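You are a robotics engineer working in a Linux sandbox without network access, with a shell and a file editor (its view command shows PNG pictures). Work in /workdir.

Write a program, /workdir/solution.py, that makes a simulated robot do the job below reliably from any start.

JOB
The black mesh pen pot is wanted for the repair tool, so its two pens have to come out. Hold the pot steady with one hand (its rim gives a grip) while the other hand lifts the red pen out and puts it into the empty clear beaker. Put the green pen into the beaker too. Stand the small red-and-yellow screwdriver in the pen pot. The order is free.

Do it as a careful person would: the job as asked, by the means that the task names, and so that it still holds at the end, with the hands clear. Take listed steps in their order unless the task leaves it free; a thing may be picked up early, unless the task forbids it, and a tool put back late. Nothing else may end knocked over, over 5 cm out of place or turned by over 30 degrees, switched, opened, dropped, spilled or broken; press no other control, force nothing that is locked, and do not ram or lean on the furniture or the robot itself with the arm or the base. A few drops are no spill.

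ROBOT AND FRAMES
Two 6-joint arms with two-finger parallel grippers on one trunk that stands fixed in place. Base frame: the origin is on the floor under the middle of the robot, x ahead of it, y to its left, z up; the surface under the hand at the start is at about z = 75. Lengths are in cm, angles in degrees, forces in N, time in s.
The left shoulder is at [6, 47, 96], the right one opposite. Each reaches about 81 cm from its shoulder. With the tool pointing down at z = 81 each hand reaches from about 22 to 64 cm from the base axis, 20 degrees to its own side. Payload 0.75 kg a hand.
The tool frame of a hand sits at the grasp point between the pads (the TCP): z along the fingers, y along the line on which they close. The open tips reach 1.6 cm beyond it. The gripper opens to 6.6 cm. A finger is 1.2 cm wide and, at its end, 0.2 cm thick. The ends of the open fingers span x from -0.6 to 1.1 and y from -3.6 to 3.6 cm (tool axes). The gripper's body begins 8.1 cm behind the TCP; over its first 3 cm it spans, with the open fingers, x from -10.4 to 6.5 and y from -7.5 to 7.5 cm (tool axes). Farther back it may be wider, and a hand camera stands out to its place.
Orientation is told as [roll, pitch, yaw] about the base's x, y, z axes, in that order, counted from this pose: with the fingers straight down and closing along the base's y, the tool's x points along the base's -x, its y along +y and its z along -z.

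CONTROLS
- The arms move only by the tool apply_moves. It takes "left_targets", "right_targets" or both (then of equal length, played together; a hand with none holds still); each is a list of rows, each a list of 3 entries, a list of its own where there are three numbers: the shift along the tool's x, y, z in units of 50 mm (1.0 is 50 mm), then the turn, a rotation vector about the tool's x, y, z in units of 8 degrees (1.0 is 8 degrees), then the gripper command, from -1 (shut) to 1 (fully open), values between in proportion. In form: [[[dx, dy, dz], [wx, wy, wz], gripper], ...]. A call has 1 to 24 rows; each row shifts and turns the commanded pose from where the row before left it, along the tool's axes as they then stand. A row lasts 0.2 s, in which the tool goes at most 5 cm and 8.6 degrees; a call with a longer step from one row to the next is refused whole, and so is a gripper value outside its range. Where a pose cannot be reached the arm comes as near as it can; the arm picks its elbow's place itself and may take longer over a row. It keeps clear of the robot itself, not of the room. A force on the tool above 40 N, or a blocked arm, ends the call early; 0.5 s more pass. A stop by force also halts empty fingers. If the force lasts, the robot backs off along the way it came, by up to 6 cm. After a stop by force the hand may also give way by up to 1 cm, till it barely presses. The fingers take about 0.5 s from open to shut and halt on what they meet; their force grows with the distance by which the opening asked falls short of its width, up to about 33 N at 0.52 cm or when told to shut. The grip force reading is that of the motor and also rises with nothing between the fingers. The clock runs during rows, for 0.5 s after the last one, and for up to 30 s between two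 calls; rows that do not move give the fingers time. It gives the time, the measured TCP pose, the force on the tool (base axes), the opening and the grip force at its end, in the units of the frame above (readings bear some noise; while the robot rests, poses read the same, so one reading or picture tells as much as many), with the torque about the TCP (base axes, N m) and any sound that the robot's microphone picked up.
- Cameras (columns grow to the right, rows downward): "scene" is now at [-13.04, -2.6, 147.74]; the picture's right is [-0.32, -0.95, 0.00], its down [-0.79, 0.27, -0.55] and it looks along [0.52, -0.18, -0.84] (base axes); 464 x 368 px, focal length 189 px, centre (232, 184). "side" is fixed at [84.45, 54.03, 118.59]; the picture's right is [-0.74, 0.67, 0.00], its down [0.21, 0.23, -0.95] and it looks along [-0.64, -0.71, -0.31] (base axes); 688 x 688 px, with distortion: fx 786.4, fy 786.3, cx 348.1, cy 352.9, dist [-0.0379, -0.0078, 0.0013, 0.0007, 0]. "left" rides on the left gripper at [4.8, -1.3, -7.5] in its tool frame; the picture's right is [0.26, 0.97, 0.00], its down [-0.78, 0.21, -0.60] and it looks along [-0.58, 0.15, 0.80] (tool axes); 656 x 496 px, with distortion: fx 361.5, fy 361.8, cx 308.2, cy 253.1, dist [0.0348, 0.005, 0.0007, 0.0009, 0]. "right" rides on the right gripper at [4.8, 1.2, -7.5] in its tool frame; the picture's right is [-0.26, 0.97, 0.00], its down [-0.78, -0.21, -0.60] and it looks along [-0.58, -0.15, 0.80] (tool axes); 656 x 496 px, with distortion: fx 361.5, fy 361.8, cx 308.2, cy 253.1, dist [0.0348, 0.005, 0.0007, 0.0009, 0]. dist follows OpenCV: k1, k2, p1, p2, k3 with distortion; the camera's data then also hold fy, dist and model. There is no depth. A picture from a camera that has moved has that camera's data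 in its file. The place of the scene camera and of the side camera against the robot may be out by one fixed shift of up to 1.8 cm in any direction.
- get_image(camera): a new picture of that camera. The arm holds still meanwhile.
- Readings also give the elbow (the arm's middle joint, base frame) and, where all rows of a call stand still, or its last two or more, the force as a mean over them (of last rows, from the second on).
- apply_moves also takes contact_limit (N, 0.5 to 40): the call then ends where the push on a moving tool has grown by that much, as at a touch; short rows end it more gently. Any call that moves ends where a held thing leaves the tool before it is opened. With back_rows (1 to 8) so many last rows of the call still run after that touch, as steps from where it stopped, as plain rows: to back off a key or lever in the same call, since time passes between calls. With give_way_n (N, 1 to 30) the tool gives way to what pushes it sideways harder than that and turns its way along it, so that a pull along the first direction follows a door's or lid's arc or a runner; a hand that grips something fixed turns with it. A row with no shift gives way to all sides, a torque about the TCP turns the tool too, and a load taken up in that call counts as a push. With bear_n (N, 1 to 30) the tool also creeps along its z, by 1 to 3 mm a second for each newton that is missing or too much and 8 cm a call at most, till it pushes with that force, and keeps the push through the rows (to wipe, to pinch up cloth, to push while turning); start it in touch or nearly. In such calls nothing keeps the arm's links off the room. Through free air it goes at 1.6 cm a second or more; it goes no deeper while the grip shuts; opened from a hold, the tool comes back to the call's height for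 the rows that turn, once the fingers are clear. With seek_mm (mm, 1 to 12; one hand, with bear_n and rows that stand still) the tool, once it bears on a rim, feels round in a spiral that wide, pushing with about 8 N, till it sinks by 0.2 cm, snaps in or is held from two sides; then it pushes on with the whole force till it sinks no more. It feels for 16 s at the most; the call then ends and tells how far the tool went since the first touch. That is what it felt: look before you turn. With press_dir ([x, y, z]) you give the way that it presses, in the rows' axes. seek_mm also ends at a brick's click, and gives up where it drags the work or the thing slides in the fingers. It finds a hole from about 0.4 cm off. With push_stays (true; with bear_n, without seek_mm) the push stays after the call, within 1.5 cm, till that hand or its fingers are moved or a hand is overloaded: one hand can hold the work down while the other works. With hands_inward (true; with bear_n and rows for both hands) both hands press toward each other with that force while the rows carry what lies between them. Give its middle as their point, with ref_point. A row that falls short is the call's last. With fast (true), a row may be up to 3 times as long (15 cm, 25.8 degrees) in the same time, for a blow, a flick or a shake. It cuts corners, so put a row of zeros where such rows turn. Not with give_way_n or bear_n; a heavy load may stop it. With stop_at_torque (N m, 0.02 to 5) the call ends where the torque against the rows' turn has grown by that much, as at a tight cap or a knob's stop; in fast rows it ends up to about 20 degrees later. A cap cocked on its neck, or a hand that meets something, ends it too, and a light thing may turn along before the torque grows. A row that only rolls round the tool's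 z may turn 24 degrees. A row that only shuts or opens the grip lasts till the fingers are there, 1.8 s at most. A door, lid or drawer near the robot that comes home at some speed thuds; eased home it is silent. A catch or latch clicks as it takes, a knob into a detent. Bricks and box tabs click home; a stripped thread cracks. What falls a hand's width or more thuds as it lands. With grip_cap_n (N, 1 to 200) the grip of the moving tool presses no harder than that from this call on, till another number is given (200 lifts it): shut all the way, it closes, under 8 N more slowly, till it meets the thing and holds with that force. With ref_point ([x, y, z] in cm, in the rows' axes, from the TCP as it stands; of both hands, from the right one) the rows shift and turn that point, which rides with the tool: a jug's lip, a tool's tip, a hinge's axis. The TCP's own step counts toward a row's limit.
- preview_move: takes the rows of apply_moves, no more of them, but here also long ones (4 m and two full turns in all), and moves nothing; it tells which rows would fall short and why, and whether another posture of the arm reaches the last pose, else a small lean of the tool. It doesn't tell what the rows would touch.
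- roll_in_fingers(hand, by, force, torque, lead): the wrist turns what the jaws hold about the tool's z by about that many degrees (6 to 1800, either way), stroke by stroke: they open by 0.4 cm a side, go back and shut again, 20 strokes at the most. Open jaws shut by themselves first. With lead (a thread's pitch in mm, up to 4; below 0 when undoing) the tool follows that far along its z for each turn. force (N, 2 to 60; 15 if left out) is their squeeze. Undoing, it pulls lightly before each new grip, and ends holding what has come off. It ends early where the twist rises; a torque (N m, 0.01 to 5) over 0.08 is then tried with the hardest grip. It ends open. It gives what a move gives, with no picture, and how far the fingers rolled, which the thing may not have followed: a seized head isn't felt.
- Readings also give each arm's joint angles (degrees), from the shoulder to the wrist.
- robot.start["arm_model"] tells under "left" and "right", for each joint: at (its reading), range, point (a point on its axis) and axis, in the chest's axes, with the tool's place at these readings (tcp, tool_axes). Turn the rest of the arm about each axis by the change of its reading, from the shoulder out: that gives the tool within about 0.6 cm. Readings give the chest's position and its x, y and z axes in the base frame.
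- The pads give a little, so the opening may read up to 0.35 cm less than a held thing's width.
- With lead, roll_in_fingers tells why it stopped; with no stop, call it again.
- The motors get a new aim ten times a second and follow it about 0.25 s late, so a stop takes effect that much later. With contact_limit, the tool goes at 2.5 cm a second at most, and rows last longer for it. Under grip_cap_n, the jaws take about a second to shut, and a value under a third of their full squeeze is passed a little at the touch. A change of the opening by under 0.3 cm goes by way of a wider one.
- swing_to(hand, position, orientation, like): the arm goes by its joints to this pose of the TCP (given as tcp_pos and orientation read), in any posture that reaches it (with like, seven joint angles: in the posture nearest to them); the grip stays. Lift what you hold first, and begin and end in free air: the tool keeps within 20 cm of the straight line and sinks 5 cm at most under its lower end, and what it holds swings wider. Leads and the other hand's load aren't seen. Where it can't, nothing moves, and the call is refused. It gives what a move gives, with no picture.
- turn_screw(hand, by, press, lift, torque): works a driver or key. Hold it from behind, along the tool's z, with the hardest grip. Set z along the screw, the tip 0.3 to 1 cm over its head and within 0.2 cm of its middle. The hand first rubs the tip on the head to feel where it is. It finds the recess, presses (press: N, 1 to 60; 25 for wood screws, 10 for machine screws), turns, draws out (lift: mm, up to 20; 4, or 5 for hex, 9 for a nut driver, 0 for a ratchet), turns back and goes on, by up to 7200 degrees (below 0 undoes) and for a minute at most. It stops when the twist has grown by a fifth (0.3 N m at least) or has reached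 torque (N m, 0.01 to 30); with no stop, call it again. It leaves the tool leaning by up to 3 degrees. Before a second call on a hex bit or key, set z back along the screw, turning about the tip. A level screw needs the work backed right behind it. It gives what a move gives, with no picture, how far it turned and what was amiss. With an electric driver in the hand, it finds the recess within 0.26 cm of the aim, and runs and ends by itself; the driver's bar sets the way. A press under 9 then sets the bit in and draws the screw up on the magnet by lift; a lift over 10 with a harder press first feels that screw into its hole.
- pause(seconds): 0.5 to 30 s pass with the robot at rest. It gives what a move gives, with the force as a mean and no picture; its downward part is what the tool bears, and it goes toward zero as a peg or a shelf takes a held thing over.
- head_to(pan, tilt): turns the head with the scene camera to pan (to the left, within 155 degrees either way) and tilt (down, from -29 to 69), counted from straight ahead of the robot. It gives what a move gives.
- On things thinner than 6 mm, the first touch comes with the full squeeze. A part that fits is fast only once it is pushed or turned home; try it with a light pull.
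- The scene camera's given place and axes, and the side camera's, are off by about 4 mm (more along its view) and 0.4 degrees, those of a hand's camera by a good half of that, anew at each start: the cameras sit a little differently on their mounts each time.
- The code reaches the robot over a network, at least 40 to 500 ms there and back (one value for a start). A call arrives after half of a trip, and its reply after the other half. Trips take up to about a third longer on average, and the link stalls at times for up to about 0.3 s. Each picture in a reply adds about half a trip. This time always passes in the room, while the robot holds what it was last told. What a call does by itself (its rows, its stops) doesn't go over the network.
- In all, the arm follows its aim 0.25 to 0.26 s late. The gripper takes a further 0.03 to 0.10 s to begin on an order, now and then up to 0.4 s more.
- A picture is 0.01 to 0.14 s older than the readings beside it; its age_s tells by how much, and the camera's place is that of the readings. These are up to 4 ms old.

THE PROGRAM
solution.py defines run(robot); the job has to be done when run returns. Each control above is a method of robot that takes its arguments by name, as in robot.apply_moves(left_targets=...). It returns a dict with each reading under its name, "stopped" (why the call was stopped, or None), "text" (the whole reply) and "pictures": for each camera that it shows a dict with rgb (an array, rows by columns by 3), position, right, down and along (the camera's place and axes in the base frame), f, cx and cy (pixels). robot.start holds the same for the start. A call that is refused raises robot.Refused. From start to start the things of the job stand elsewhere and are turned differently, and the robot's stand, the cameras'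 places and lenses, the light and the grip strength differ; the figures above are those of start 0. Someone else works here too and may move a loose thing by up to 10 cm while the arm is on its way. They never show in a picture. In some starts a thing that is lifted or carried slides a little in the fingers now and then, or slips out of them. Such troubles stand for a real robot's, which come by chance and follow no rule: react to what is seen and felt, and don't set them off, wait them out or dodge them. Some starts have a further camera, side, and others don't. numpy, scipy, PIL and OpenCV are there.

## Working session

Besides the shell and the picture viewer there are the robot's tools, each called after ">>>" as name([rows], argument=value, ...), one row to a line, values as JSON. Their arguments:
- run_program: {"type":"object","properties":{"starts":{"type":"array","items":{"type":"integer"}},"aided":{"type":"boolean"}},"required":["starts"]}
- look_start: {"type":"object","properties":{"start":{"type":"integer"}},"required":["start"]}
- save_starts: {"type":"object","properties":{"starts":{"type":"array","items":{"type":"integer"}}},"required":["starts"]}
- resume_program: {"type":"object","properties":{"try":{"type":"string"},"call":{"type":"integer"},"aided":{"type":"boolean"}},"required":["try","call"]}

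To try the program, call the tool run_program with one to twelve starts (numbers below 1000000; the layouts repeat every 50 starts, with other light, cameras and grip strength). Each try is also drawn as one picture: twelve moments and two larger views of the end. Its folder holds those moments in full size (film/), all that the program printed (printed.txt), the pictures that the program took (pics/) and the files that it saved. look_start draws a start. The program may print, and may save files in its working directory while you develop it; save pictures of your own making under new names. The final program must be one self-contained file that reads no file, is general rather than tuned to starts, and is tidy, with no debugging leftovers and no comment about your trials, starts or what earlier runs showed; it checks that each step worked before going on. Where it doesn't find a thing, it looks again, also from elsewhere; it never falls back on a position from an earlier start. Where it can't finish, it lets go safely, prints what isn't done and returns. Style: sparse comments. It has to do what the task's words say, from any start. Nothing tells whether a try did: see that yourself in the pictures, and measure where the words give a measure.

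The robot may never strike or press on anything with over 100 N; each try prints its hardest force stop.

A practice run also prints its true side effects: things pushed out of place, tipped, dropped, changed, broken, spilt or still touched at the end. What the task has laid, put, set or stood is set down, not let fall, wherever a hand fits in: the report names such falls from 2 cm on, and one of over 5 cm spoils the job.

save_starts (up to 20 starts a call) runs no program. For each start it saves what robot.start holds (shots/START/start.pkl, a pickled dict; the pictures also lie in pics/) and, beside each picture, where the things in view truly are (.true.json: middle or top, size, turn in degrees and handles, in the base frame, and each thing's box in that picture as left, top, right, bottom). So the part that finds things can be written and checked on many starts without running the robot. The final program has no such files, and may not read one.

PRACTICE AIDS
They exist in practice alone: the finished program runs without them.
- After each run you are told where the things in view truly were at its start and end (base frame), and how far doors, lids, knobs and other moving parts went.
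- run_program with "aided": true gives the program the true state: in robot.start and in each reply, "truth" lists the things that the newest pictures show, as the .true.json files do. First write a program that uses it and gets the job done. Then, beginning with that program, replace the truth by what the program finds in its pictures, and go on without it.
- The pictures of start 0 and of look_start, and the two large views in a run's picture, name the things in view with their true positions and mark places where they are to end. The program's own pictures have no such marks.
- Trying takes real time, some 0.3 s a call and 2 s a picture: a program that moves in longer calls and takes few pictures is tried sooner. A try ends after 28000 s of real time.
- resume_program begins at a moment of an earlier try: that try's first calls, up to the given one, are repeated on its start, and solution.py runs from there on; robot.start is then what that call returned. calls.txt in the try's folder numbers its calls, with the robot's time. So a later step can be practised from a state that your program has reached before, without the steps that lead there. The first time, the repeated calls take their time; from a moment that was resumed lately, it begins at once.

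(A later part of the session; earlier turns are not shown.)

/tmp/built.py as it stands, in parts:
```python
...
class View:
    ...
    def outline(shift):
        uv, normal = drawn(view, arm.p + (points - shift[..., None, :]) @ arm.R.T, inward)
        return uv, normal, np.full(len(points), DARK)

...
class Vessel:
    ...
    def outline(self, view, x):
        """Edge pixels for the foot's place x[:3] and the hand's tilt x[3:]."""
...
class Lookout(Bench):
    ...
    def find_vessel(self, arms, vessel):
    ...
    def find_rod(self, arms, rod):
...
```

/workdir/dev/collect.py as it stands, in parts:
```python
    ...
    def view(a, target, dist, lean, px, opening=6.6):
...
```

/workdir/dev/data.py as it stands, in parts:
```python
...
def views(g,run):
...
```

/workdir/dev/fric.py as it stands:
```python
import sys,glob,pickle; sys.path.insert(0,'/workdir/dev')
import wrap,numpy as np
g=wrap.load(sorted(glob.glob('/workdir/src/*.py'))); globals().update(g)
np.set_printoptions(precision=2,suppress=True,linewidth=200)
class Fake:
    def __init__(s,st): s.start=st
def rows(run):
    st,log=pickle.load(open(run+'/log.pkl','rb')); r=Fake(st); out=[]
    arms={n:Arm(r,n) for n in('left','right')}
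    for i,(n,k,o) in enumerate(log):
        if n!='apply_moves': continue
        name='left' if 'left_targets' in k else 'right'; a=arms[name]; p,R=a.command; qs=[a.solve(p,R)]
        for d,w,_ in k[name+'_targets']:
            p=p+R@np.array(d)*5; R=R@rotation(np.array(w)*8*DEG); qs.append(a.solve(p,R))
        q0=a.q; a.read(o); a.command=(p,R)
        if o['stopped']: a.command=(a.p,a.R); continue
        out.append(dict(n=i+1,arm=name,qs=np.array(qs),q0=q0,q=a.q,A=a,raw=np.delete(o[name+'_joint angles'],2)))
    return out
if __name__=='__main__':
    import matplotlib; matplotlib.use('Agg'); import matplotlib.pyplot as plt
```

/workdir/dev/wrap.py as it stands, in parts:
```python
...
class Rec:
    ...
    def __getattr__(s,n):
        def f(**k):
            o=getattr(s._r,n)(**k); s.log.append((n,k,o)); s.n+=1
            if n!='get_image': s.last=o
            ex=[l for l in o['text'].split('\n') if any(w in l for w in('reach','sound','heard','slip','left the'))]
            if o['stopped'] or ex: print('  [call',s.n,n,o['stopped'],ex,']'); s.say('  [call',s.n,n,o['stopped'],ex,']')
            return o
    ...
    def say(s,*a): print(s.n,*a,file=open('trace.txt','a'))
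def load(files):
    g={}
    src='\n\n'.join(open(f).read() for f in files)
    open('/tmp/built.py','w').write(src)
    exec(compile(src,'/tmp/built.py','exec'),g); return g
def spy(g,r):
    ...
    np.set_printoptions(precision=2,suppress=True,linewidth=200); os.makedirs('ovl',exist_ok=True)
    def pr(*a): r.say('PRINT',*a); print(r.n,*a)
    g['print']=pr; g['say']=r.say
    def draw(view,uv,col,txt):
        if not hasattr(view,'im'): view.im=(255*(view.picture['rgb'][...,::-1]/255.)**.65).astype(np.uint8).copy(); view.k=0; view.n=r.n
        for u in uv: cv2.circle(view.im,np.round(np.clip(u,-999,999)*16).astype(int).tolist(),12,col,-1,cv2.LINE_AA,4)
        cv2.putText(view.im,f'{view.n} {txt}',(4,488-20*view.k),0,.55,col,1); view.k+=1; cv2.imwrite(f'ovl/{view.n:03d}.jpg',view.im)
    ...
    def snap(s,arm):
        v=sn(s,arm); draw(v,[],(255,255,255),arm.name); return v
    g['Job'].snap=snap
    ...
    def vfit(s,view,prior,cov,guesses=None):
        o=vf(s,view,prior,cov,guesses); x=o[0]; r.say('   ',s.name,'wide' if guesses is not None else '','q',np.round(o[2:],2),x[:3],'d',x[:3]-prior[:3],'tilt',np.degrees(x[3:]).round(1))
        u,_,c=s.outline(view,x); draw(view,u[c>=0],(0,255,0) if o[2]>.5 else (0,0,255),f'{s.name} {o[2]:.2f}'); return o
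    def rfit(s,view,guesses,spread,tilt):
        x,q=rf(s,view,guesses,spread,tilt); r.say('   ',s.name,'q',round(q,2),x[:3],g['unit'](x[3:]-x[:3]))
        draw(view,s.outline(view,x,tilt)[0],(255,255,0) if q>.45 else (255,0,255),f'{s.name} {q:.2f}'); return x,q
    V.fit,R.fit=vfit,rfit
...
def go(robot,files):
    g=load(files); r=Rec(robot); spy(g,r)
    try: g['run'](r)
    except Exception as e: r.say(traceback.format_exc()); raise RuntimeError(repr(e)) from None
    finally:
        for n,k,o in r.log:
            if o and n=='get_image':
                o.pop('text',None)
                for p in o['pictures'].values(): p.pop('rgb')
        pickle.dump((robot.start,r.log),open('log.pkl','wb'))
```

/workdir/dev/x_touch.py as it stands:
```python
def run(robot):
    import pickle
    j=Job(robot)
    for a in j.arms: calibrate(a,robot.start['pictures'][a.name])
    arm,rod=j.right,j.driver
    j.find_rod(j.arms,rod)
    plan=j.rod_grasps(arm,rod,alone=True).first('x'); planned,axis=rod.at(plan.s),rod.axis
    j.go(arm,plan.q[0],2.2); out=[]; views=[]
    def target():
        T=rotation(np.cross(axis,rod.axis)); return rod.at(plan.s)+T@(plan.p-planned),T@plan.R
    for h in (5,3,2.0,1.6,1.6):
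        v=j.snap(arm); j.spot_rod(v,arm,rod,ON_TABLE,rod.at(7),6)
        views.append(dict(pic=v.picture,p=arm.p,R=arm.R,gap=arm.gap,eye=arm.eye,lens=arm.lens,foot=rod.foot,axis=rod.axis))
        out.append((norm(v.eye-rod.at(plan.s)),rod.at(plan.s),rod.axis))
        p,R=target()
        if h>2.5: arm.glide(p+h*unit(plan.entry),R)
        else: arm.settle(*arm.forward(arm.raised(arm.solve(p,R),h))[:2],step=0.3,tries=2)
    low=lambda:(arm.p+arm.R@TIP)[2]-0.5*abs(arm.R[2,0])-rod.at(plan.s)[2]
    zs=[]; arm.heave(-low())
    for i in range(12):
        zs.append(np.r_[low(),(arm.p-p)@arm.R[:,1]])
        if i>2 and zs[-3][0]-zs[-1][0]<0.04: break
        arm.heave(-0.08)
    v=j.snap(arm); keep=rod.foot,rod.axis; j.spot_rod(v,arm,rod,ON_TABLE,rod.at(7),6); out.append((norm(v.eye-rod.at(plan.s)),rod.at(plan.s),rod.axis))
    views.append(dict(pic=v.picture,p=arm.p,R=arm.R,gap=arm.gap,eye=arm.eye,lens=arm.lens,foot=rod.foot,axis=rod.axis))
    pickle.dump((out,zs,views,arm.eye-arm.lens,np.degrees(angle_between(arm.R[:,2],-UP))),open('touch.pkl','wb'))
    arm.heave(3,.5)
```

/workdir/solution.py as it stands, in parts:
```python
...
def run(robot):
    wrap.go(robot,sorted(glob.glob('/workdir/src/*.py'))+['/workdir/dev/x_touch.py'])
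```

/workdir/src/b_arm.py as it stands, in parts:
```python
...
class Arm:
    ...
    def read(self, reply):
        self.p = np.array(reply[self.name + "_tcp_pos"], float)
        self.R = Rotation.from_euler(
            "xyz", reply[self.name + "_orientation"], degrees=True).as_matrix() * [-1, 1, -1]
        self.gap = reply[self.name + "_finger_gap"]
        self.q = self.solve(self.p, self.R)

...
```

```bash
cd /workdir; rm -rf runs/011_*; python - <<'EOF'
p='/workdir/dev/x_touch.py'; s=open(p).read()
s=s.replace("    j.find_rod(j.arms,rod)\n","    for v in j.vessels: j.find_vessel(j.arms,v)\n    j.find_rod(j.arms,rod)\n")
open(p,'w').write(s)
p='/workdir/dev/wrap.py'; s=open(p).read()
s=s.replace("v=sn(s,arm); draw","v=sn(s,arm); r.views.append(dict(n=r.n,arm=arm.name,arms={a.name:dict(p=a.p,R=a.R,q=a.q,gap=a.gap,eye=a.eye,lens=a.lens,sight=a.sight,tilt=a.tilt,load=a.load and (a.load.name,a.load.foot,a.load.axis)) for a in s.arms},fits=[])); v.rec=r.views[-1]; draw")
s=s.replace("s.n=0\n","s.n=0; s.views=[]\n")
s=s.replace("        u,_,c=s.outline(view,x); draw","        view.rec['fits'].append((s.name,)+tuple(o)); u,_,c=s.outline(view,x); draw")
s=s.replace("        draw(view,s.outline(view,x,tilt)","        view.rec['fits'].append((s.name,x,tilt,q)); draw(view,s.outline(view,x,tilt)")
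s=s.replace("r.say(traceback.format_exc()); raise RuntimeError(repr(e)) from None","r.say(traceback.format_exc()); print('CRASH',repr(e))")
s=s.replace("        pickle.dump((robot.start,r.log)","        pickle.dump(r.views,open('views.pkl','wb')); pickle.dump((robot.start,r.log)")
s=s.replace("if o['stopped'] or ex: print('  [call',s.n,n,o['stopped'],ex,']'); s.say","if o['stopped'] or ex: s.say")
s=s.replace("print(r.n,*a)","print(r.n,' '.join(map(str,a))[:110])")
open(p,'w').write(s)
EOF
```

```text
(no output)
```

>>> run_program(starts=[3], aided=true)

```text
start 3: the program ran to its end; ended at 74 s after 40 calls; force stops 0; side effects: none; picture: runs/012_start3/film.png
truly, at the start (base frame, cm): pen pot middle [25.4, -11.0, 79.9], turned 116.0 degrees; pen middle [25.8, -10.0, 81.4], turned 117.0 degrees; beaker top [34.0, 25.3, 75.4], turned 177.0 degrees; pen middle [24.2, -10.8, 81.4], turned 113.0 degrees; red screwdriver middle [53.1, -12.2, 75.7], turned -151.0 degrees; pen pot top [25.4, -11.0, 75.4], turned 116.0 degrees; thumb stick middle [42.6, -2.0, 78.2], turned to -0.0 degrees (shut 0.0, open 20.0); lab beaker middle [34.2, 25.3, 79.7], turned 177.0 degrees; ribbon cable middle [45.4, -4.3, 77.7], turned to 0.1 degrees (shut 0.0, open 50.0); thumb stick middle [48.7, 1.1, 78.3], turned to -0.0 degrees (shut 0.0, open 20.0); worn battery pack middle [41.8, -4.4, 75.3], turned -34.0 degrees; opened gamepad middle [46.6, -1.7, 76.6], turned -90.0 degrees; ribbon loop middle [47.1, -5.3, 78.1], turned to -0.0 degrees (shut 0.0, open 50.0); pair of tweezers middle [43.2, -19.9, 75.5], turned -134.0 degrees; tweezer leg middle [42.8, -21.1, 75.5], turned to -0.0 degrees (shut 0.0, open 4.0); flex tail middle [52.3, -2.4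, 78.4], turned to -0.0 degrees (shut 0.0, open 50.0)
truly, at the end (base frame, cm): pen pot middle [25.4, -11.0, 79.9], turned 116.0 degrees; pen middle [25.8, -10.0, 81.4], turned 117.0 degrees; beaker top [34.0, 25.3, 75.4], turned 177.0 degrees; pen middle [24.2, -10.8, 81.4], turned 113.0 degrees; red screwdriver middle [53.1, -12.2, 75.7], turned -151.0 degrees; pen pot top [25.4, -11.0, 75.4], turned 116.0 degrees; swivel cap middle [47.9, -15.1, 75.8], turned to -0.0 degrees (shut 0.0, open 360.0); tiny spring middle [46.9, -13.1, 75.1], turned -90.0 degrees; flex contact pad middle [49.6, -7.7, 78.3], turned to 1.5 degrees (shut 0.0, open 50.0); hinge pin middle [53.6, -10.1, 75.1], turned -109.0 degrees; inner frame middle [49.3, -19.3, 75.7], turned -123.0 degrees; shoulder trigger middle [56.7, -11.3, 75.7], turned -91.0 degrees; small button middle [57.2, -17.3, 75.3], turned -90.0 degrees; torn rubber dome middle [58.2, -13.5, 75.3], turned -90.0 degrees; ribbon loop middle [47.1, -5.3, 78.1], turned to -0.0 degrees (shut 0.0, open 50.0); flex cable middle [52.7, -4.9, 78.1], turned to -0.0 degrees (shut 0.0, open 50.0)
truly, parts that move: thumb stick turns from 0 (shut) to 20 (open) degrees: -0 at the start, -0 to -0 on the way, -0 at the end; ribbon cable turns from 0 (shut) to 50 (open) degrees: 0.1 at the start, 0.1 to 0.1 on the way, 0.1 at the end; thumb stick turns from 0 (shut) to 20 (open) degrees: -0 at the start, -0 to -0 on the way, -0 at the end; ribbon loop turns from 0 (shut) to 50 (open) degrees: -0 at the start, -0 to -0 on the way, -0 at the end; tweezer leg turns from 0 (shut) to 4 (open) degrees: -0 at the start, -0 to -0 on the way, -0 at the end; flex tail turns from 0 (shut) to 50 (open) degrees: -0 at the start, -0 to -0 on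 the way, -0 at the end; flex contact pad turns from 0 (shut) to 50 (open) degrees: 1.5 at the start, 1.5 to 1.5 on the way, 1.5 at the end; iron's power key slides from 0 (shut) to 2 (open) mm: -0 at the start, -0 to -0 on the way, -0 at the end
```

```bash
cd /workdir; cat > dev/rtouch.py <<'EOF'
import pickle,glob,sys,numpy as np
np.set_printoptions(precision=2,suppress=True,linewidth=200)
for f in sorted(glob.glob(sys.argv[1]+'/touch.pkl')):
    out,zs,views,sh,lean=pickle.load(open(f,'rb')); print(f,'shift',sh,'lean',round(lean))
    o=np.array([np.r_[r,p,np.degrees(np.arctan2(a[1],a[0])),np.degrees(a[2])] for r,p,a in out])
    print(' range',o[:,0],'z',o[:,3],'yaw',o[:,4].round(1),'pitch',o[:,5].round(1))
    zs=np.array(zs); print(' low',zs[:,0],'side',zs[[0,-1],1])
EOF
python dev/rtouch.py 'runs/012*'; grep -n "glide\|screwdriver q" runs/012_start3/trace.txt | cut -c1-120
```

```text
runs/012_start3/touch.pkl shift [-0.04  0.23  0.14] lean 17
 range [13.8  13.98 11.91 10.49 10.22  9.7 ] z [75.24 75.22 75.42 75.48 75.45 75.56] yaw [-146.9 -146.6 -146.7 -147.  -146.9 -146.9] pitch [1.2 1.  1.7 1.5 1.5 1.8]
 low [-0.03 -0.21 -0.24 -0.38 -0.4  -0.4 ] side [-0.01  0.07]
9:16     screwdriver q 0.94 [57.58 -9.13 75.14] [-0.83 -0.56  0.02]
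10:18     screwdriver q 0.96 [57.62 -8.97 74.99] [-0.83 -0.55  0.02]
11:20     screwdriver q 0.87 [57.62 -8.86 75.04] [-0.84 -0.55  0.02]
12:21       glide right [ 49.02 -14.47  81.21] err [ 0.01 -0.09  0.09] F [-14.1, -11.7, 1.5] gap 2.23
13:22     screwdriver q 0.87 [57.65 -8.86 75.05] [-0.84 -0.55  0.02]
14:23       glide right [ 49.32 -14.34  79.21] err [0.04 0.14 0.16] F [-10.4, -8.4, 4.0] gap 2.23
15:24     screwdriver q 0.88 [57.52 -8.88 75.13] [-0.84 -0.55  0.03]
16:25       glide right [ 50.11 -13.69  78.46] err [-0.16  0.01 -0.06] F [-12.1, -10.3, 3.9] gap 2.23
17:26       glide right [ 50.11 -13.69  78.46] err [-0.07  0.12 -0.05] F [-14.1, -9.5, 2.5] gap 2.23
18:27     screwdriver q 0.91 [57.52 -8.95 75.23] [-0.84 -0.54  0.03]
19:28       glide right [ 49.97 -13.8   78.12] err [0.14 0.04 0.15] F [2.2, 2.3, 4.9] gap 2.23
20:29       glide right [ 49.97 -13.8   78.12] err [ 0.2  -0.14 -0.14] F [-2.8, -3.3, 2.6] gap 2.23
21:30     screwdriver q 0.9 [57.52 -8.92 75.2 ] [-0.84 -0.55  0.03]
22:31       glide right [ 49.98 -13.78  78.09] err [-0.08  0.04 -0.06] F [15.7, 11.7, -7.3] gap 2.23
23:32       glide right [ 49.98 -13.78  78.09] err [0.04 0.   0.11] F [15.1, 11.5, -5.9] gap 2.23
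24:39     screwdriver q 0.89 [57.43 -8.87 75.26] [-0.84 -0.55  0.03]
```

>>> run_program(starts=[1,2,5,8], aided=true)

```text
start 1: the program ran to its end; ended at 58 s after 42 calls; force stops 0; side effects: none; picture: runs/013_start1/film.png
truly, at the start (base frame, cm): pen pot middle [29.0, 2.4, 79.9], turned 70.0 degrees; pen middle [30.1, 2.8, 81.4], turned 71.0 degrees; beaker top [33.0, 25.7, 75.4], turned 29.0 degrees; pen middle [28.3, 3.4, 81.4], turned 67.0 degrees; red screwdriver middle [53.1, -12.2, 75.7], turned -151.0 degrees; pen pot top [29.0, 2.4, 75.4], turned 70.0 degrees; lab beaker middle [32.8, 25.6, 79.7], turned 29.0 degrees; thumb stick middle [42.6, -2.0, 78.2], turned to -0.0 degrees (shut 0.0, open 20.0); ribbon cable middle [45.4, -4.3, 77.7], turned to 0.1 degrees (shut 0.0, open 50.0); worn battery pack middle [41.8, -4.4, 75.3], turned -34.0 degrees; ribbon loop middle [47.1, -5.3, 78.1], turned to -0.0 degrees (shut 0.0, open 50.0); flex contact pad middle [49.6, -7.7, 78.3], turned to 1.5 degrees (shut 0.0, open 50.0); thumb stick middle [48.7, 1.1, 78.3], turned to -0.0 degrees (shut 0.0, open 20.0); pair of tweezers middle [43.2, -19.9, 75.5], turned -134.0 degrees; opened gamepad middle [46.6, -1.7, 76.6], turned -90.0 degrees; tweezer leg middle [42.8, -21.1, 75.5], turned to -0.0 degrees (shut 0.0, open 4.0)
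truly, at the end (base frame, cm): pen pot middle [29.0, 2.4, 79.9], turned 70.0 degrees; pen middle [30.1, 2.8, 81.4], turned 71.0 degrees; beaker top [33.0, 25.7, 75.4], turned 29.0 degrees; pen middle [28.3, 3.4, 81.4], turned 67.0 degrees; red screwdriver middle [53.1, -12.2, 75.7], turned -151.0 degrees; pen pot top [29.0, 2.4, 75.4], turned 70.0 degrees; swivel cap middle [47.9, -15.1, 75.8], turned to -0.0 degrees (shut 0.0, open 360.0); tiny spring middle [46.9, -13.1, 75.1], turned -90.0 degrees; flex contact pad middle [49.6, -7.7, 78.3], turned to 1.5 degrees (shut 0.0, open 50.0); hinge pin middle [53.6, -10.1, 75.1], turned -109.0 degrees; inner frame middle [49.3, -19.3, 75.7], turned -123.0 degrees; shoulder trigger middle [56.7, -11.3, 75.7], turned -91.0 degrees; small button middle [57.2, -17.3, 75.3], turned -90.0 degrees; ribbon loop middle [47.1, -5.3, 78.1], turned to -0.0 degrees (shut 0.0, open 50.0); torn rubber dome middle [58.2, -13.5, 75.3], turned -90.0 degrees; flex cable middle [52.7, -4.9, 78.1], turned to -0.0 degrees (shut 0.0, open 50.0)
truly, parts that move: thumb stick turns from 0 (shut) to 20 (open) degrees: -0 at the start, -0 to -0 on the way, -0 at the end; ribbon cable turns from 0 (shut) to 50 (open) degrees: 0.1 at the start, 0.1 to 0.1 on the way, 0.1 at the end; ribbon loop turns from 0 (shut) to 50 (open) degrees: -0 at the start, -0 to -0 on the way, -0 at the end; flex contact pad turns from 0 (shut) to 50 (open) degrees: 1.5 at the start, 1.5 to 1.5 on the way, 1.5 at the end; thumb stick turns from 0 (shut) to 20 (open) degrees: -0 at the start, -0 to -0 on the way, -0 at the end; tweezer leg turns from 0 (shut) to 4 (open) degrees: -0 at the start, -0 to -0 on the way, -0 at the end; iron's power key slides from 0 (shut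) to 2 (open) mm: -0 at the start, -0 to -0 on the way, -0 at the end; flex tail turns from 0 (shut) to 50 (open) degrees: -0 at the start, -0 to -0 on the way, -0 at the end

start 2: the program ran to its end; ended at 48 s after 36 calls; force stops 0; side effects: none; picture: runs/013_start2/film.png
truly, at the start (base frame, cm): pen pot middle [26.9, -8.3, 79.9], turned 139.0 degrees; pen middle [26.9, -7.2, 81.4], turned 139.0 degrees; beaker top [31.4, 7.1, 75.4], turned -81.0 degrees; pen middle [25.7, -8.6, 81.4], turned 136.0 degrees; red screwdriver middle [58.1, -17.2, 75.7], turned -151.0 degrees; pen pot top [26.9, -8.3, 75.4], turned 139.0 degrees; lab beaker middle [31.4, 7.3, 79.7], turned -81.0 degrees; thumb stick middle [47.6, -7.0, 78.2], turned to -0.0 degrees (shut 0.0, open 20.0); thumb stick middle [53.7, -3.9, 78.3], turned to -0.0 degrees (shut 0.0, open 20.0); ribbon cable middle [50.4, -9.3, 77.7], turned to 0.1 degrees (shut 0.0, open 50.0); opened gamepad middle [51.6, -6.6, 76.6], turned -90.0 degrees; worn battery pack middle [46.8, -9.4, 75.3], turned -34.0 degrees; ribbon loop middle [52.1, -10.3, 78.1], turned to -0.0 degrees (shut 0.0, open 50.0); flex tail middle [57.3, -7.4, 78.4], turned to -0.0 degrees (shut 0.0, open 50.0); flex contact pad middle [54.6, -12.6, 78.3], turned to 1.5 degrees (shut 0.0, open 50.0); key board middle [55.6, -9.1, 77.2], turned -90.0 degrees
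truly, at the end (base frame, cm): pen pot middle [26.9, -8.3, 79.9], turned 139.0 degrees; pen middle [26.9, -7.2, 81.4], turned 139.0 degrees; beaker top [31.4, 7.1, 75.4], turned -81.0 degrees; pen middle [25.7, -8.6, 81.4], turned 136.0 degrees; red screwdriver middle [58.1, -17.2, 75.7], turned -151.0 degrees; pen pot top [26.9, -8.3, 75.4], turned 139.0 degrees; swivel cap middle [52.9, -20.1, 75.8], turned to -0.0 degrees (shut 0.0, open 360.0); tiny spring middle [51.9, -18.1, 75.1], turned -90.0 degrees; flex contact pad middle [54.6, -12.6, 78.3], turned to 1.5 degrees (shut 0.0, open 50.0); hinge pin middle [58.6, -15.1, 75.1], turned -109.0 degrees; inner frame middle [54.3, -24.3, 75.7], turned -123.0 degrees; shoulder trigger middle [61.7, -16.3, 75.7], turned -91.0 degrees; small button middle [62.2, -22.3, 75.3], turned -90.0 degrees; torn rubber dome middle [63.2, -18.5, 75.3], turned -90.0 degrees; flex cable middle [57.7, -9.8, 78.1], turned to -0.0 degrees (shut 0.0, open 50.0); ribbon loop middle [52.1, -10.3, 78.1], turned to -0.0 degrees (shut 0.0, open 50.0)
truly, parts that move: thumb stick turns from 0 (shut) to 20 (open) degrees: -0 at the start, -0 to -0 on the way, -0 at the end; thumb stick turns from 0 (shut) to 20 (open) degrees: -0 at the start, -0 to -0 on the way, -0 at the end; ribbon cable turns from 0 (shut) to 50 (open) degrees: 0.1 at the start, 0.1 to 0.1 on the way, 0.1 at the end; ribbon loop turns from 0 (shut) to 50 (open) degrees: -0 at the start, -0 to -0 on the way, -0 at the end; flex tail turns from 0 (shut) to 50 (open) degrees: -0 at the start, -0 to -0 on the way, -0 at the end; flex contact pad turns from 0 (shut) to 50 (open) degrees: 1.5 at the start, 1.5 to 1.5 on the way, 1.5 at the end; tweezer leg turns from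 0 (shut) to 4 (open) degrees: -0 at the start, -0 to -0 on the way, -0 at the end; swivel cap turns from 0 (shut) to 360 (open) degrees: -0 at the start, -0 to -0 on the way, -0 at the end

start 5: the program ran to its end; ended at 51 s after 35 calls; force stops 0; side effects: none; picture: runs/013_start5/film.png
truly, at the start (base frame, cm): pen pot middle [29.5, -9.6, 79.9], turned 17.0 degrees; pen middle [30.5, -10.2, 81.4], turned 17.0 degrees; beaker top [37.6, 17.2, 75.4], turned 92.0 degrees; pen middle [29.9, -8.5, 81.4], turned 14.0 degrees; red screwdriver middle [58.1, -12.2, 75.7], turned -151.0 degrees; pen pot top [29.5, -9.6, 75.4], turned 17.0 degrees; lab beaker middle [37.6, 17.0, 79.7], turned 92.0 degrees; thumb stick middle [47.6, -2.0, 78.2], turned to -0.0 degrees (shut 0.0, open 20.0); thumb stick middle [53.7, 1.1, 78.3], turned to -0.0 degrees (shut 0.0, open 20.0); ribbon cable middle [50.4, -4.3, 77.7], turned to 0.1 degrees (shut 0.0, open 50.0); opened gamepad middle [51.6, -1.7, 76.6], turned -90.0 degrees; worn battery pack middle [46.8, -4.4, 75.3], turned -34.0 degrees; ribbon loop middle [52.1, -5.3, 78.1], turned to -0.0 degrees (shut 0.0, open 50.0); flex tail middle [57.3, -2.4, 78.4], turned to -0.0 degrees (shut 0.0, open 50.0); flex contact pad middle [54.6, -7.7, 78.3], turned to 1.5 degrees (shut 0.0, open 50.0); key board middle [55.6, -4.1, 77.2], turned -90.0 degrees
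truly, at the end (base frame, cm): pen pot middle [29.5, -9.6, 79.9], turned 17.0 degrees; pen middle [30.5, -10.2, 81.4], turned 17.0 degrees; beaker top [37.6, 17.2, 75.4], turned 92.0 degrees; pen middle [29.9, -8.5, 81.4], turned 14.0 degrees; red screwdriver middle [58.1, -12.2, 75.7], turned -151.0 degrees; pen pot top [29.5, -9.6, 75.4], turned 17.0 degrees; swivel cap middle [52.9, -15.1, 75.8], turned to -0.0 degrees (shut 0.0, open 360.0); tiny spring middle [51.9, -13.1, 75.1], turned -90.0 degrees; flex contact pad middle [54.6, -7.7, 78.3], turned to 1.5 degrees (shut 0.0, open 50.0); hinge pin middle [58.6, -10.1, 75.1], turned -109.0 degrees; inner frame middle [54.3, -19.3, 75.7], turned -123.0 degrees; shoulder trigger middle [61.7, -11.3, 75.7], turned -91.0 degrees; small button middle [62.2, -17.3, 75.3], turned -90.0 degrees; torn rubber dome middle [63.2, -13.5, 75.3], turned -90.0 degrees; ribbon loop middle [52.1, -5.3, 78.1], turned to -0.0 degrees (shut 0.0, open 50.0); flex cable middle [57.7, -4.9, 78.1], turned to -0.0 degrees (shut 0.0, open 50.0)
truly, parts that move: thumb stick turns from 0 (shut) to 20 (open) degrees: -0 at the start, -0 to -0 on the way, -0 at the end; thumb stick turns from 0 (shut) to 20 (open) degrees: -0 at the start, -0 to -0 on the way, -0 at the end; ribbon cable turns from 0 (shut) to 50 (open) degrees: 0.1 at the start, 0.1 to 0.1 on the way, 0.1 at the end; ribbon loop turns from 0 (shut) to 50 (open) degrees: -0 at the start, -0 to -0 on the way, -0 at the end; flex tail turns from 0 (shut) to 50 (open) degrees: -0 at the start, -0 to -0 on the way, -0 at the end; flex contact pad turns from 0 (shut) to 50 (open) degrees: 1.5 at the start, 1.5 to 1.5 on the way, 1.5 at the end; tweezer leg turns from 0 (shut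) to 4 (open) degrees: -0 at the start, -0 to -0 on the way, -0 at the end; iron's power key slides from 0 (shut) to 2 (open) mm: -0 at the start, -0 to -0 on the way, -0 at the end

start 8: the program ran to its end; ended at 50 s after 34 calls; force stops 0; side effects: none; picture: runs/013_start8/film.png
truly, at the start (base frame, cm): pen pot middle [24.5, -5.3, 79.9], turned -62.0 degrees; pen middle [24.1, -6.4, 81.4], turned -61.0 degrees; beaker top [37.9, 13.0, 75.4], turned 30.0 degrees; pen middle [25.7, -5.4, 81.4], turned -65.0 degrees; red screwdriver middle [58.1, -7.2, 75.7], turned -151.0 degrees; pen pot top [24.5, -5.3, 75.4], turned -62.0 degrees; lab beaker middle [37.7, 12.9, 79.7], turned 30.0 degrees; pair of tweezers middle [48.2, -14.9, 75.5], turned -134.0 degrees; thumb stick middle [47.6, 3.0, 78.2], turned to -0.0 degrees (shut 0.0, open 20.0); tweezer leg middle [47.8, -16.1, 75.5], turned to -0.0 degrees (shut 0.0, open 4.0); ribbon cable middle [50.4, 0.7, 77.7], turned to 0.1 degrees (shut 0.0, open 50.0); worn battery pack middle [46.8, 0.6, 75.3], turned -34.0 degrees; swivel cap middle [52.9, -10.1, 75.8], turned to -0.0 degrees (shut 0.0, open 360.0); ribbon loop middle [52.1, -0.3, 78.1], turned to -0.0 degrees (shut 0.0, open 50.0); thumb stick middle [53.7, 6.1, 78.3], turned to -0.0 degrees (shut 0.0, open 20.0); inner frame middle [54.3, -14.3, 75.7], turned -123.0 degrees
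truly, at the end (base frame, cm): pen pot middle [24.5, -5.3, 79.9], turned -62.0 degrees; pen middle [24.1, -6.4, 81.4], turned -61.0 degrees; beaker top [37.9, 13.0, 75.4], turned 30.0 degrees; pen middle [25.7, -5.4, 81.4], turned -65.0 degrees; red screwdriver middle [58.1, -7.2, 75.7], turned -151.0 degrees; pen pot top [24.5, -5.3, 75.4], turned -62.0 degrees; swivel cap middle [52.9, -10.1, 75.8], turned to -0.0 degrees (shut 0.0, open 360.0); tiny spring middle [51.9, -8.1, 75.1], turned -90.0 degrees; flex contact pad middle [54.6, -2.7, 78.3], turned to 1.5 degrees (shut 0.0, open 50.0); hinge pin middle [58.6, -5.1, 75.1], turned -109.0 degrees; inner frame middle [54.3, -14.3, 75.7], turned -123.0 degrees; shoulder trigger middle [61.7, -6.3, 75.7], turned -91.0 degrees; small button middle [62.2, -12.3, 75.3], turned -90.0 degrees; ribbon loop middle [52.1, -0.3, 78.1], turned to -0.0 degrees (shut 0.0, open 50.0); torn rubber dome middle [63.2, -8.5, 75.3], turned -90.0 degrees; flex cable middle [57.7, 0.1, 78.1], turned to -0.0 degrees (shut 0.0, open 50.0)
truly, parts that move: thumb stick turns from 0 (shut) to 20 (open) degrees: -0 at the start, -0 to -0 on the way, -0 at the end; tweezer leg turns from 0 (shut) to 4 (open) degrees: -0 at the start, -0 to -0 on the way, -0 at the end; ribbon cable turns from 0 (shut) to 50 (open) degrees: 0.1 at the start, 0.1 to 0.1 on the way, 0.1 at the end; swivel cap turns from 0 (shut) to 360 (open) degrees: -0 at the start, -0 to -0 on the way, -0 at the end; ribbon loop turns from 0 (shut) to 50 (open) degrees: -0 at the start, -0 to -0 on the way, -0 at the end; thumb stick turns from 0 (shut) to 20 (open) degrees: -0 at the start, -0 to -0 on the way, -0 at the end; flex contact pad turns from 0 (shut) to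 50 (open) degrees: 1.5 at the start, 1.5 to 1.5 on the way, 1.5 at the end; flex tail turns from 0 (shut) to 50 (open) degrees: -0 at the start, -0 to -0 on the way, -0 at the end
```

```bash
cd /workdir; python dev/rtouch.py 'runs/013*'; python - <<'EOF'
import sys; sys.path.insert(0,'/workdir/dev')
from fric import *
for s in (1,5):
  D=rows(f'/workdir/runs/013_start{s}')
  for d in D[-10:]: print(d['n'],'dcmd',np.degrees(d['qs'][-1]-d['qs'][0])[[1,2,4]],'moved',np.degrees(d['q']-d['q0']),'err',np.degrees(d['qs'][-1]-d['q'])[[1,2,4]])
import cv2
ims=[]
for s in (1,2,5,8):
    f=sorted(glob.glob(f'/workdir/runs/013_start{s}/ovl/*.jpg'))[-1]; ims.append(cv2.resize(cv2.imread(f)[60:340,200:400],None,fx=2.2,fy=2.2,interpolation=cv2.INTER_CUBIC))
cv2.imwrite('/tmp/m.png',np.hstack(ims))
EOF
```

```text
runs/013_start1/touch.pkl shift [-0.31 -0.02 -0.21] lean 18
 range [13.84 13.93 12.51 10.68 10.49  9.86] z [75.57 75.61 75.66 75.76 75.82 75.83] yaw [-153.3 -153.3 -153.4 -153.5 -153.5 -153.7] pitch [0.1 0.2 0.4 0.6 0.7 0.6]
 low [ 0.42  0.42  0.41  0.33  0.29  0.08  0.06 -0.08 -0.11 -0.18 -0.44 -0.45] side [ 0.07 -0.01]
runs/013_start2/touch.pkl shift [ 0.19  0.12 -0.07] lean 20
 range [13.51 13.96 11.88 10.55 10.33  9.88] z [75.68 75.65 75.75 75.74 75.77 75.81] yaw [-147.1 -147.  -146.9 -147.  -147.  -147.1] pitch [-1.1 -1.6 -1.  -1.1 -1.1 -1.1]
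 low [ 0.15  0.07 -0.04 -0.41 -0.41 -0.42] side [-0.05 -0.  ]
runs/013_start5/touch.pkl shift [-0.21  0.12  0.16] lean 16
 range [13.81 13.97 11.92 10.45 10.3   9.65] z [75.11 75.05 75.12 75.27 75.26 75.35] yaw [-147.4 -147.4 -147.4 -147.4 -147.4 -147.5] pitch [3.2 2.9 2.9 3.1 3.  3.3]
 low [ 0.19  0.15  0.05 -0.29 -0.3  -0.32] side [0.01 0.17]
runs/013_start8/touch.pkl shift [0.29 0.25 0.13] lean 20
 range [13.65 13.96 11.84 10.58 10.5   9.81] z [75.32 75.31 75.55 75.6  75.63 75.72] yaw [-151.2 -151.3 -151.  -151.1 -151.3 -151.3] pitch [0.7 0.5 1.5 1.5 1.4 1.6]
 low [ 0.11 -0.46 -0.47 -0.47] side [-0.13 -0.1 ]
32 dcmd [0.08 0.   0.  ] moved [-0.02  0.05 -0.03  0.38  0.02 -0.33] err [ 0.8 -0.3  0.1]
33 dcmd [0.08 0.   0.  ] moved [ 0.    0.21 -0.01 -0.16  0.14  0.05] err [ 0.67 -0.29 -0.03]
34 dcmd [ 0.08  0.   -0.  ] moved [-0.01  0.04 -0.02  0.   -0.01 -0.01] err [ 0.72 -0.26 -0.02]
35 dcmd [0.08 0.   0.  ] moved [ 0.03  0.2  -0.08 -0.15  0.    0.15] err [ 0.6  -0.19 -0.02]
36 dcmd [0.08 0.   0.  ] moved [-0.01  0.01  0.05 -0.05 -0.16  0.04] err [ 0.67 -0.24  0.14]
37 dcmd [0.08 0.   0.  ] moved [-0.01  0.07  0.02 -0.01 -0.09  0.  ] err [ 0.69 -0.26  0.23]
38 dcmd [0.08 0.   0.  ] moved [-0.01  0.29 -0.06 -0.06  0.31 -0.04] err [ 0.48 -0.2  -0.08]
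39 dcmd [ 0.08  0.   -0.  ] moved [ 0.    0.03 -0.04  0.    0.01  0.  ] err [ 0.53 -0.15 -0.09]
40 dcmd [ 0.08 -0.    0.  ] moved [ 0.    0.02  0.   -0.   -0.02  0.  ] err [ 0.59 -0.15 -0.06]
42 dcmd [-5.3 -0.   0. ] moved [-0.07 -2.79 -0.13  0.21  0.53  0.33] err [-1.92 -0.03 -0.59]
24 dcmd [-0.    0.88  0.03] moved [-0.08  0.06  0.61  0.79 -0.09 -1.01] err [ 0.12  0.56 -0.26]
26 dcmd [-0.   -1.05  0.11] moved [-0.04 -0.01 -0.57 -1.26  0.3   0.85] err [ 0.13  0.08 -0.45]
27 dcmd [ 0.    0.72 -0.59] moved [ 0.03 -0.01  0.42  0.39 -1.02  0.04] err [ 0.14  0.38 -0.02]
28 dcmd [0.67 0.   0.  ] moved [ 0.02  0.39  0.14  0.29  0.16 -0.47] err [ 0.42  0.23 -0.18]
29 dcmd [ 0.08  0.   -0.  ] moved [ 0.02  0.01  0.09 -0.01 -0.2   0.03] err [0.49 0.15 0.02]
30 dcmd [ 0.08 -0.    0.  ] moved [ 0.02  0.11 -0.01 -0.01 -0.1   0.03] err [0.45 0.16 0.12]
31 dcmd [ 0.08 -0.    0.  ] moved [-0.    0.32 -0.06  0.57  0.52 -0.31] err [ 0.21  0.21 -0.4 ]
32 dcmd [ 0.08  0.   -0.  ] moved [-0.01  0.03 -0.03  0.    0.01 -0.01] err [ 0.26  0.25 -0.41]
33 dcmd [ 0.08 -0.    0.  ] moved [ 0.    0.02 -0.    0.   -0.02 -0.  ] err [ 0.32  0.25 -0.39]
35 dcmd [-5.23 -0.    0.  ] moved [ 0.01 -2.6  -0.02 -0.21 -0.28  0.04] err [-2.31  0.26 -0.11]
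```

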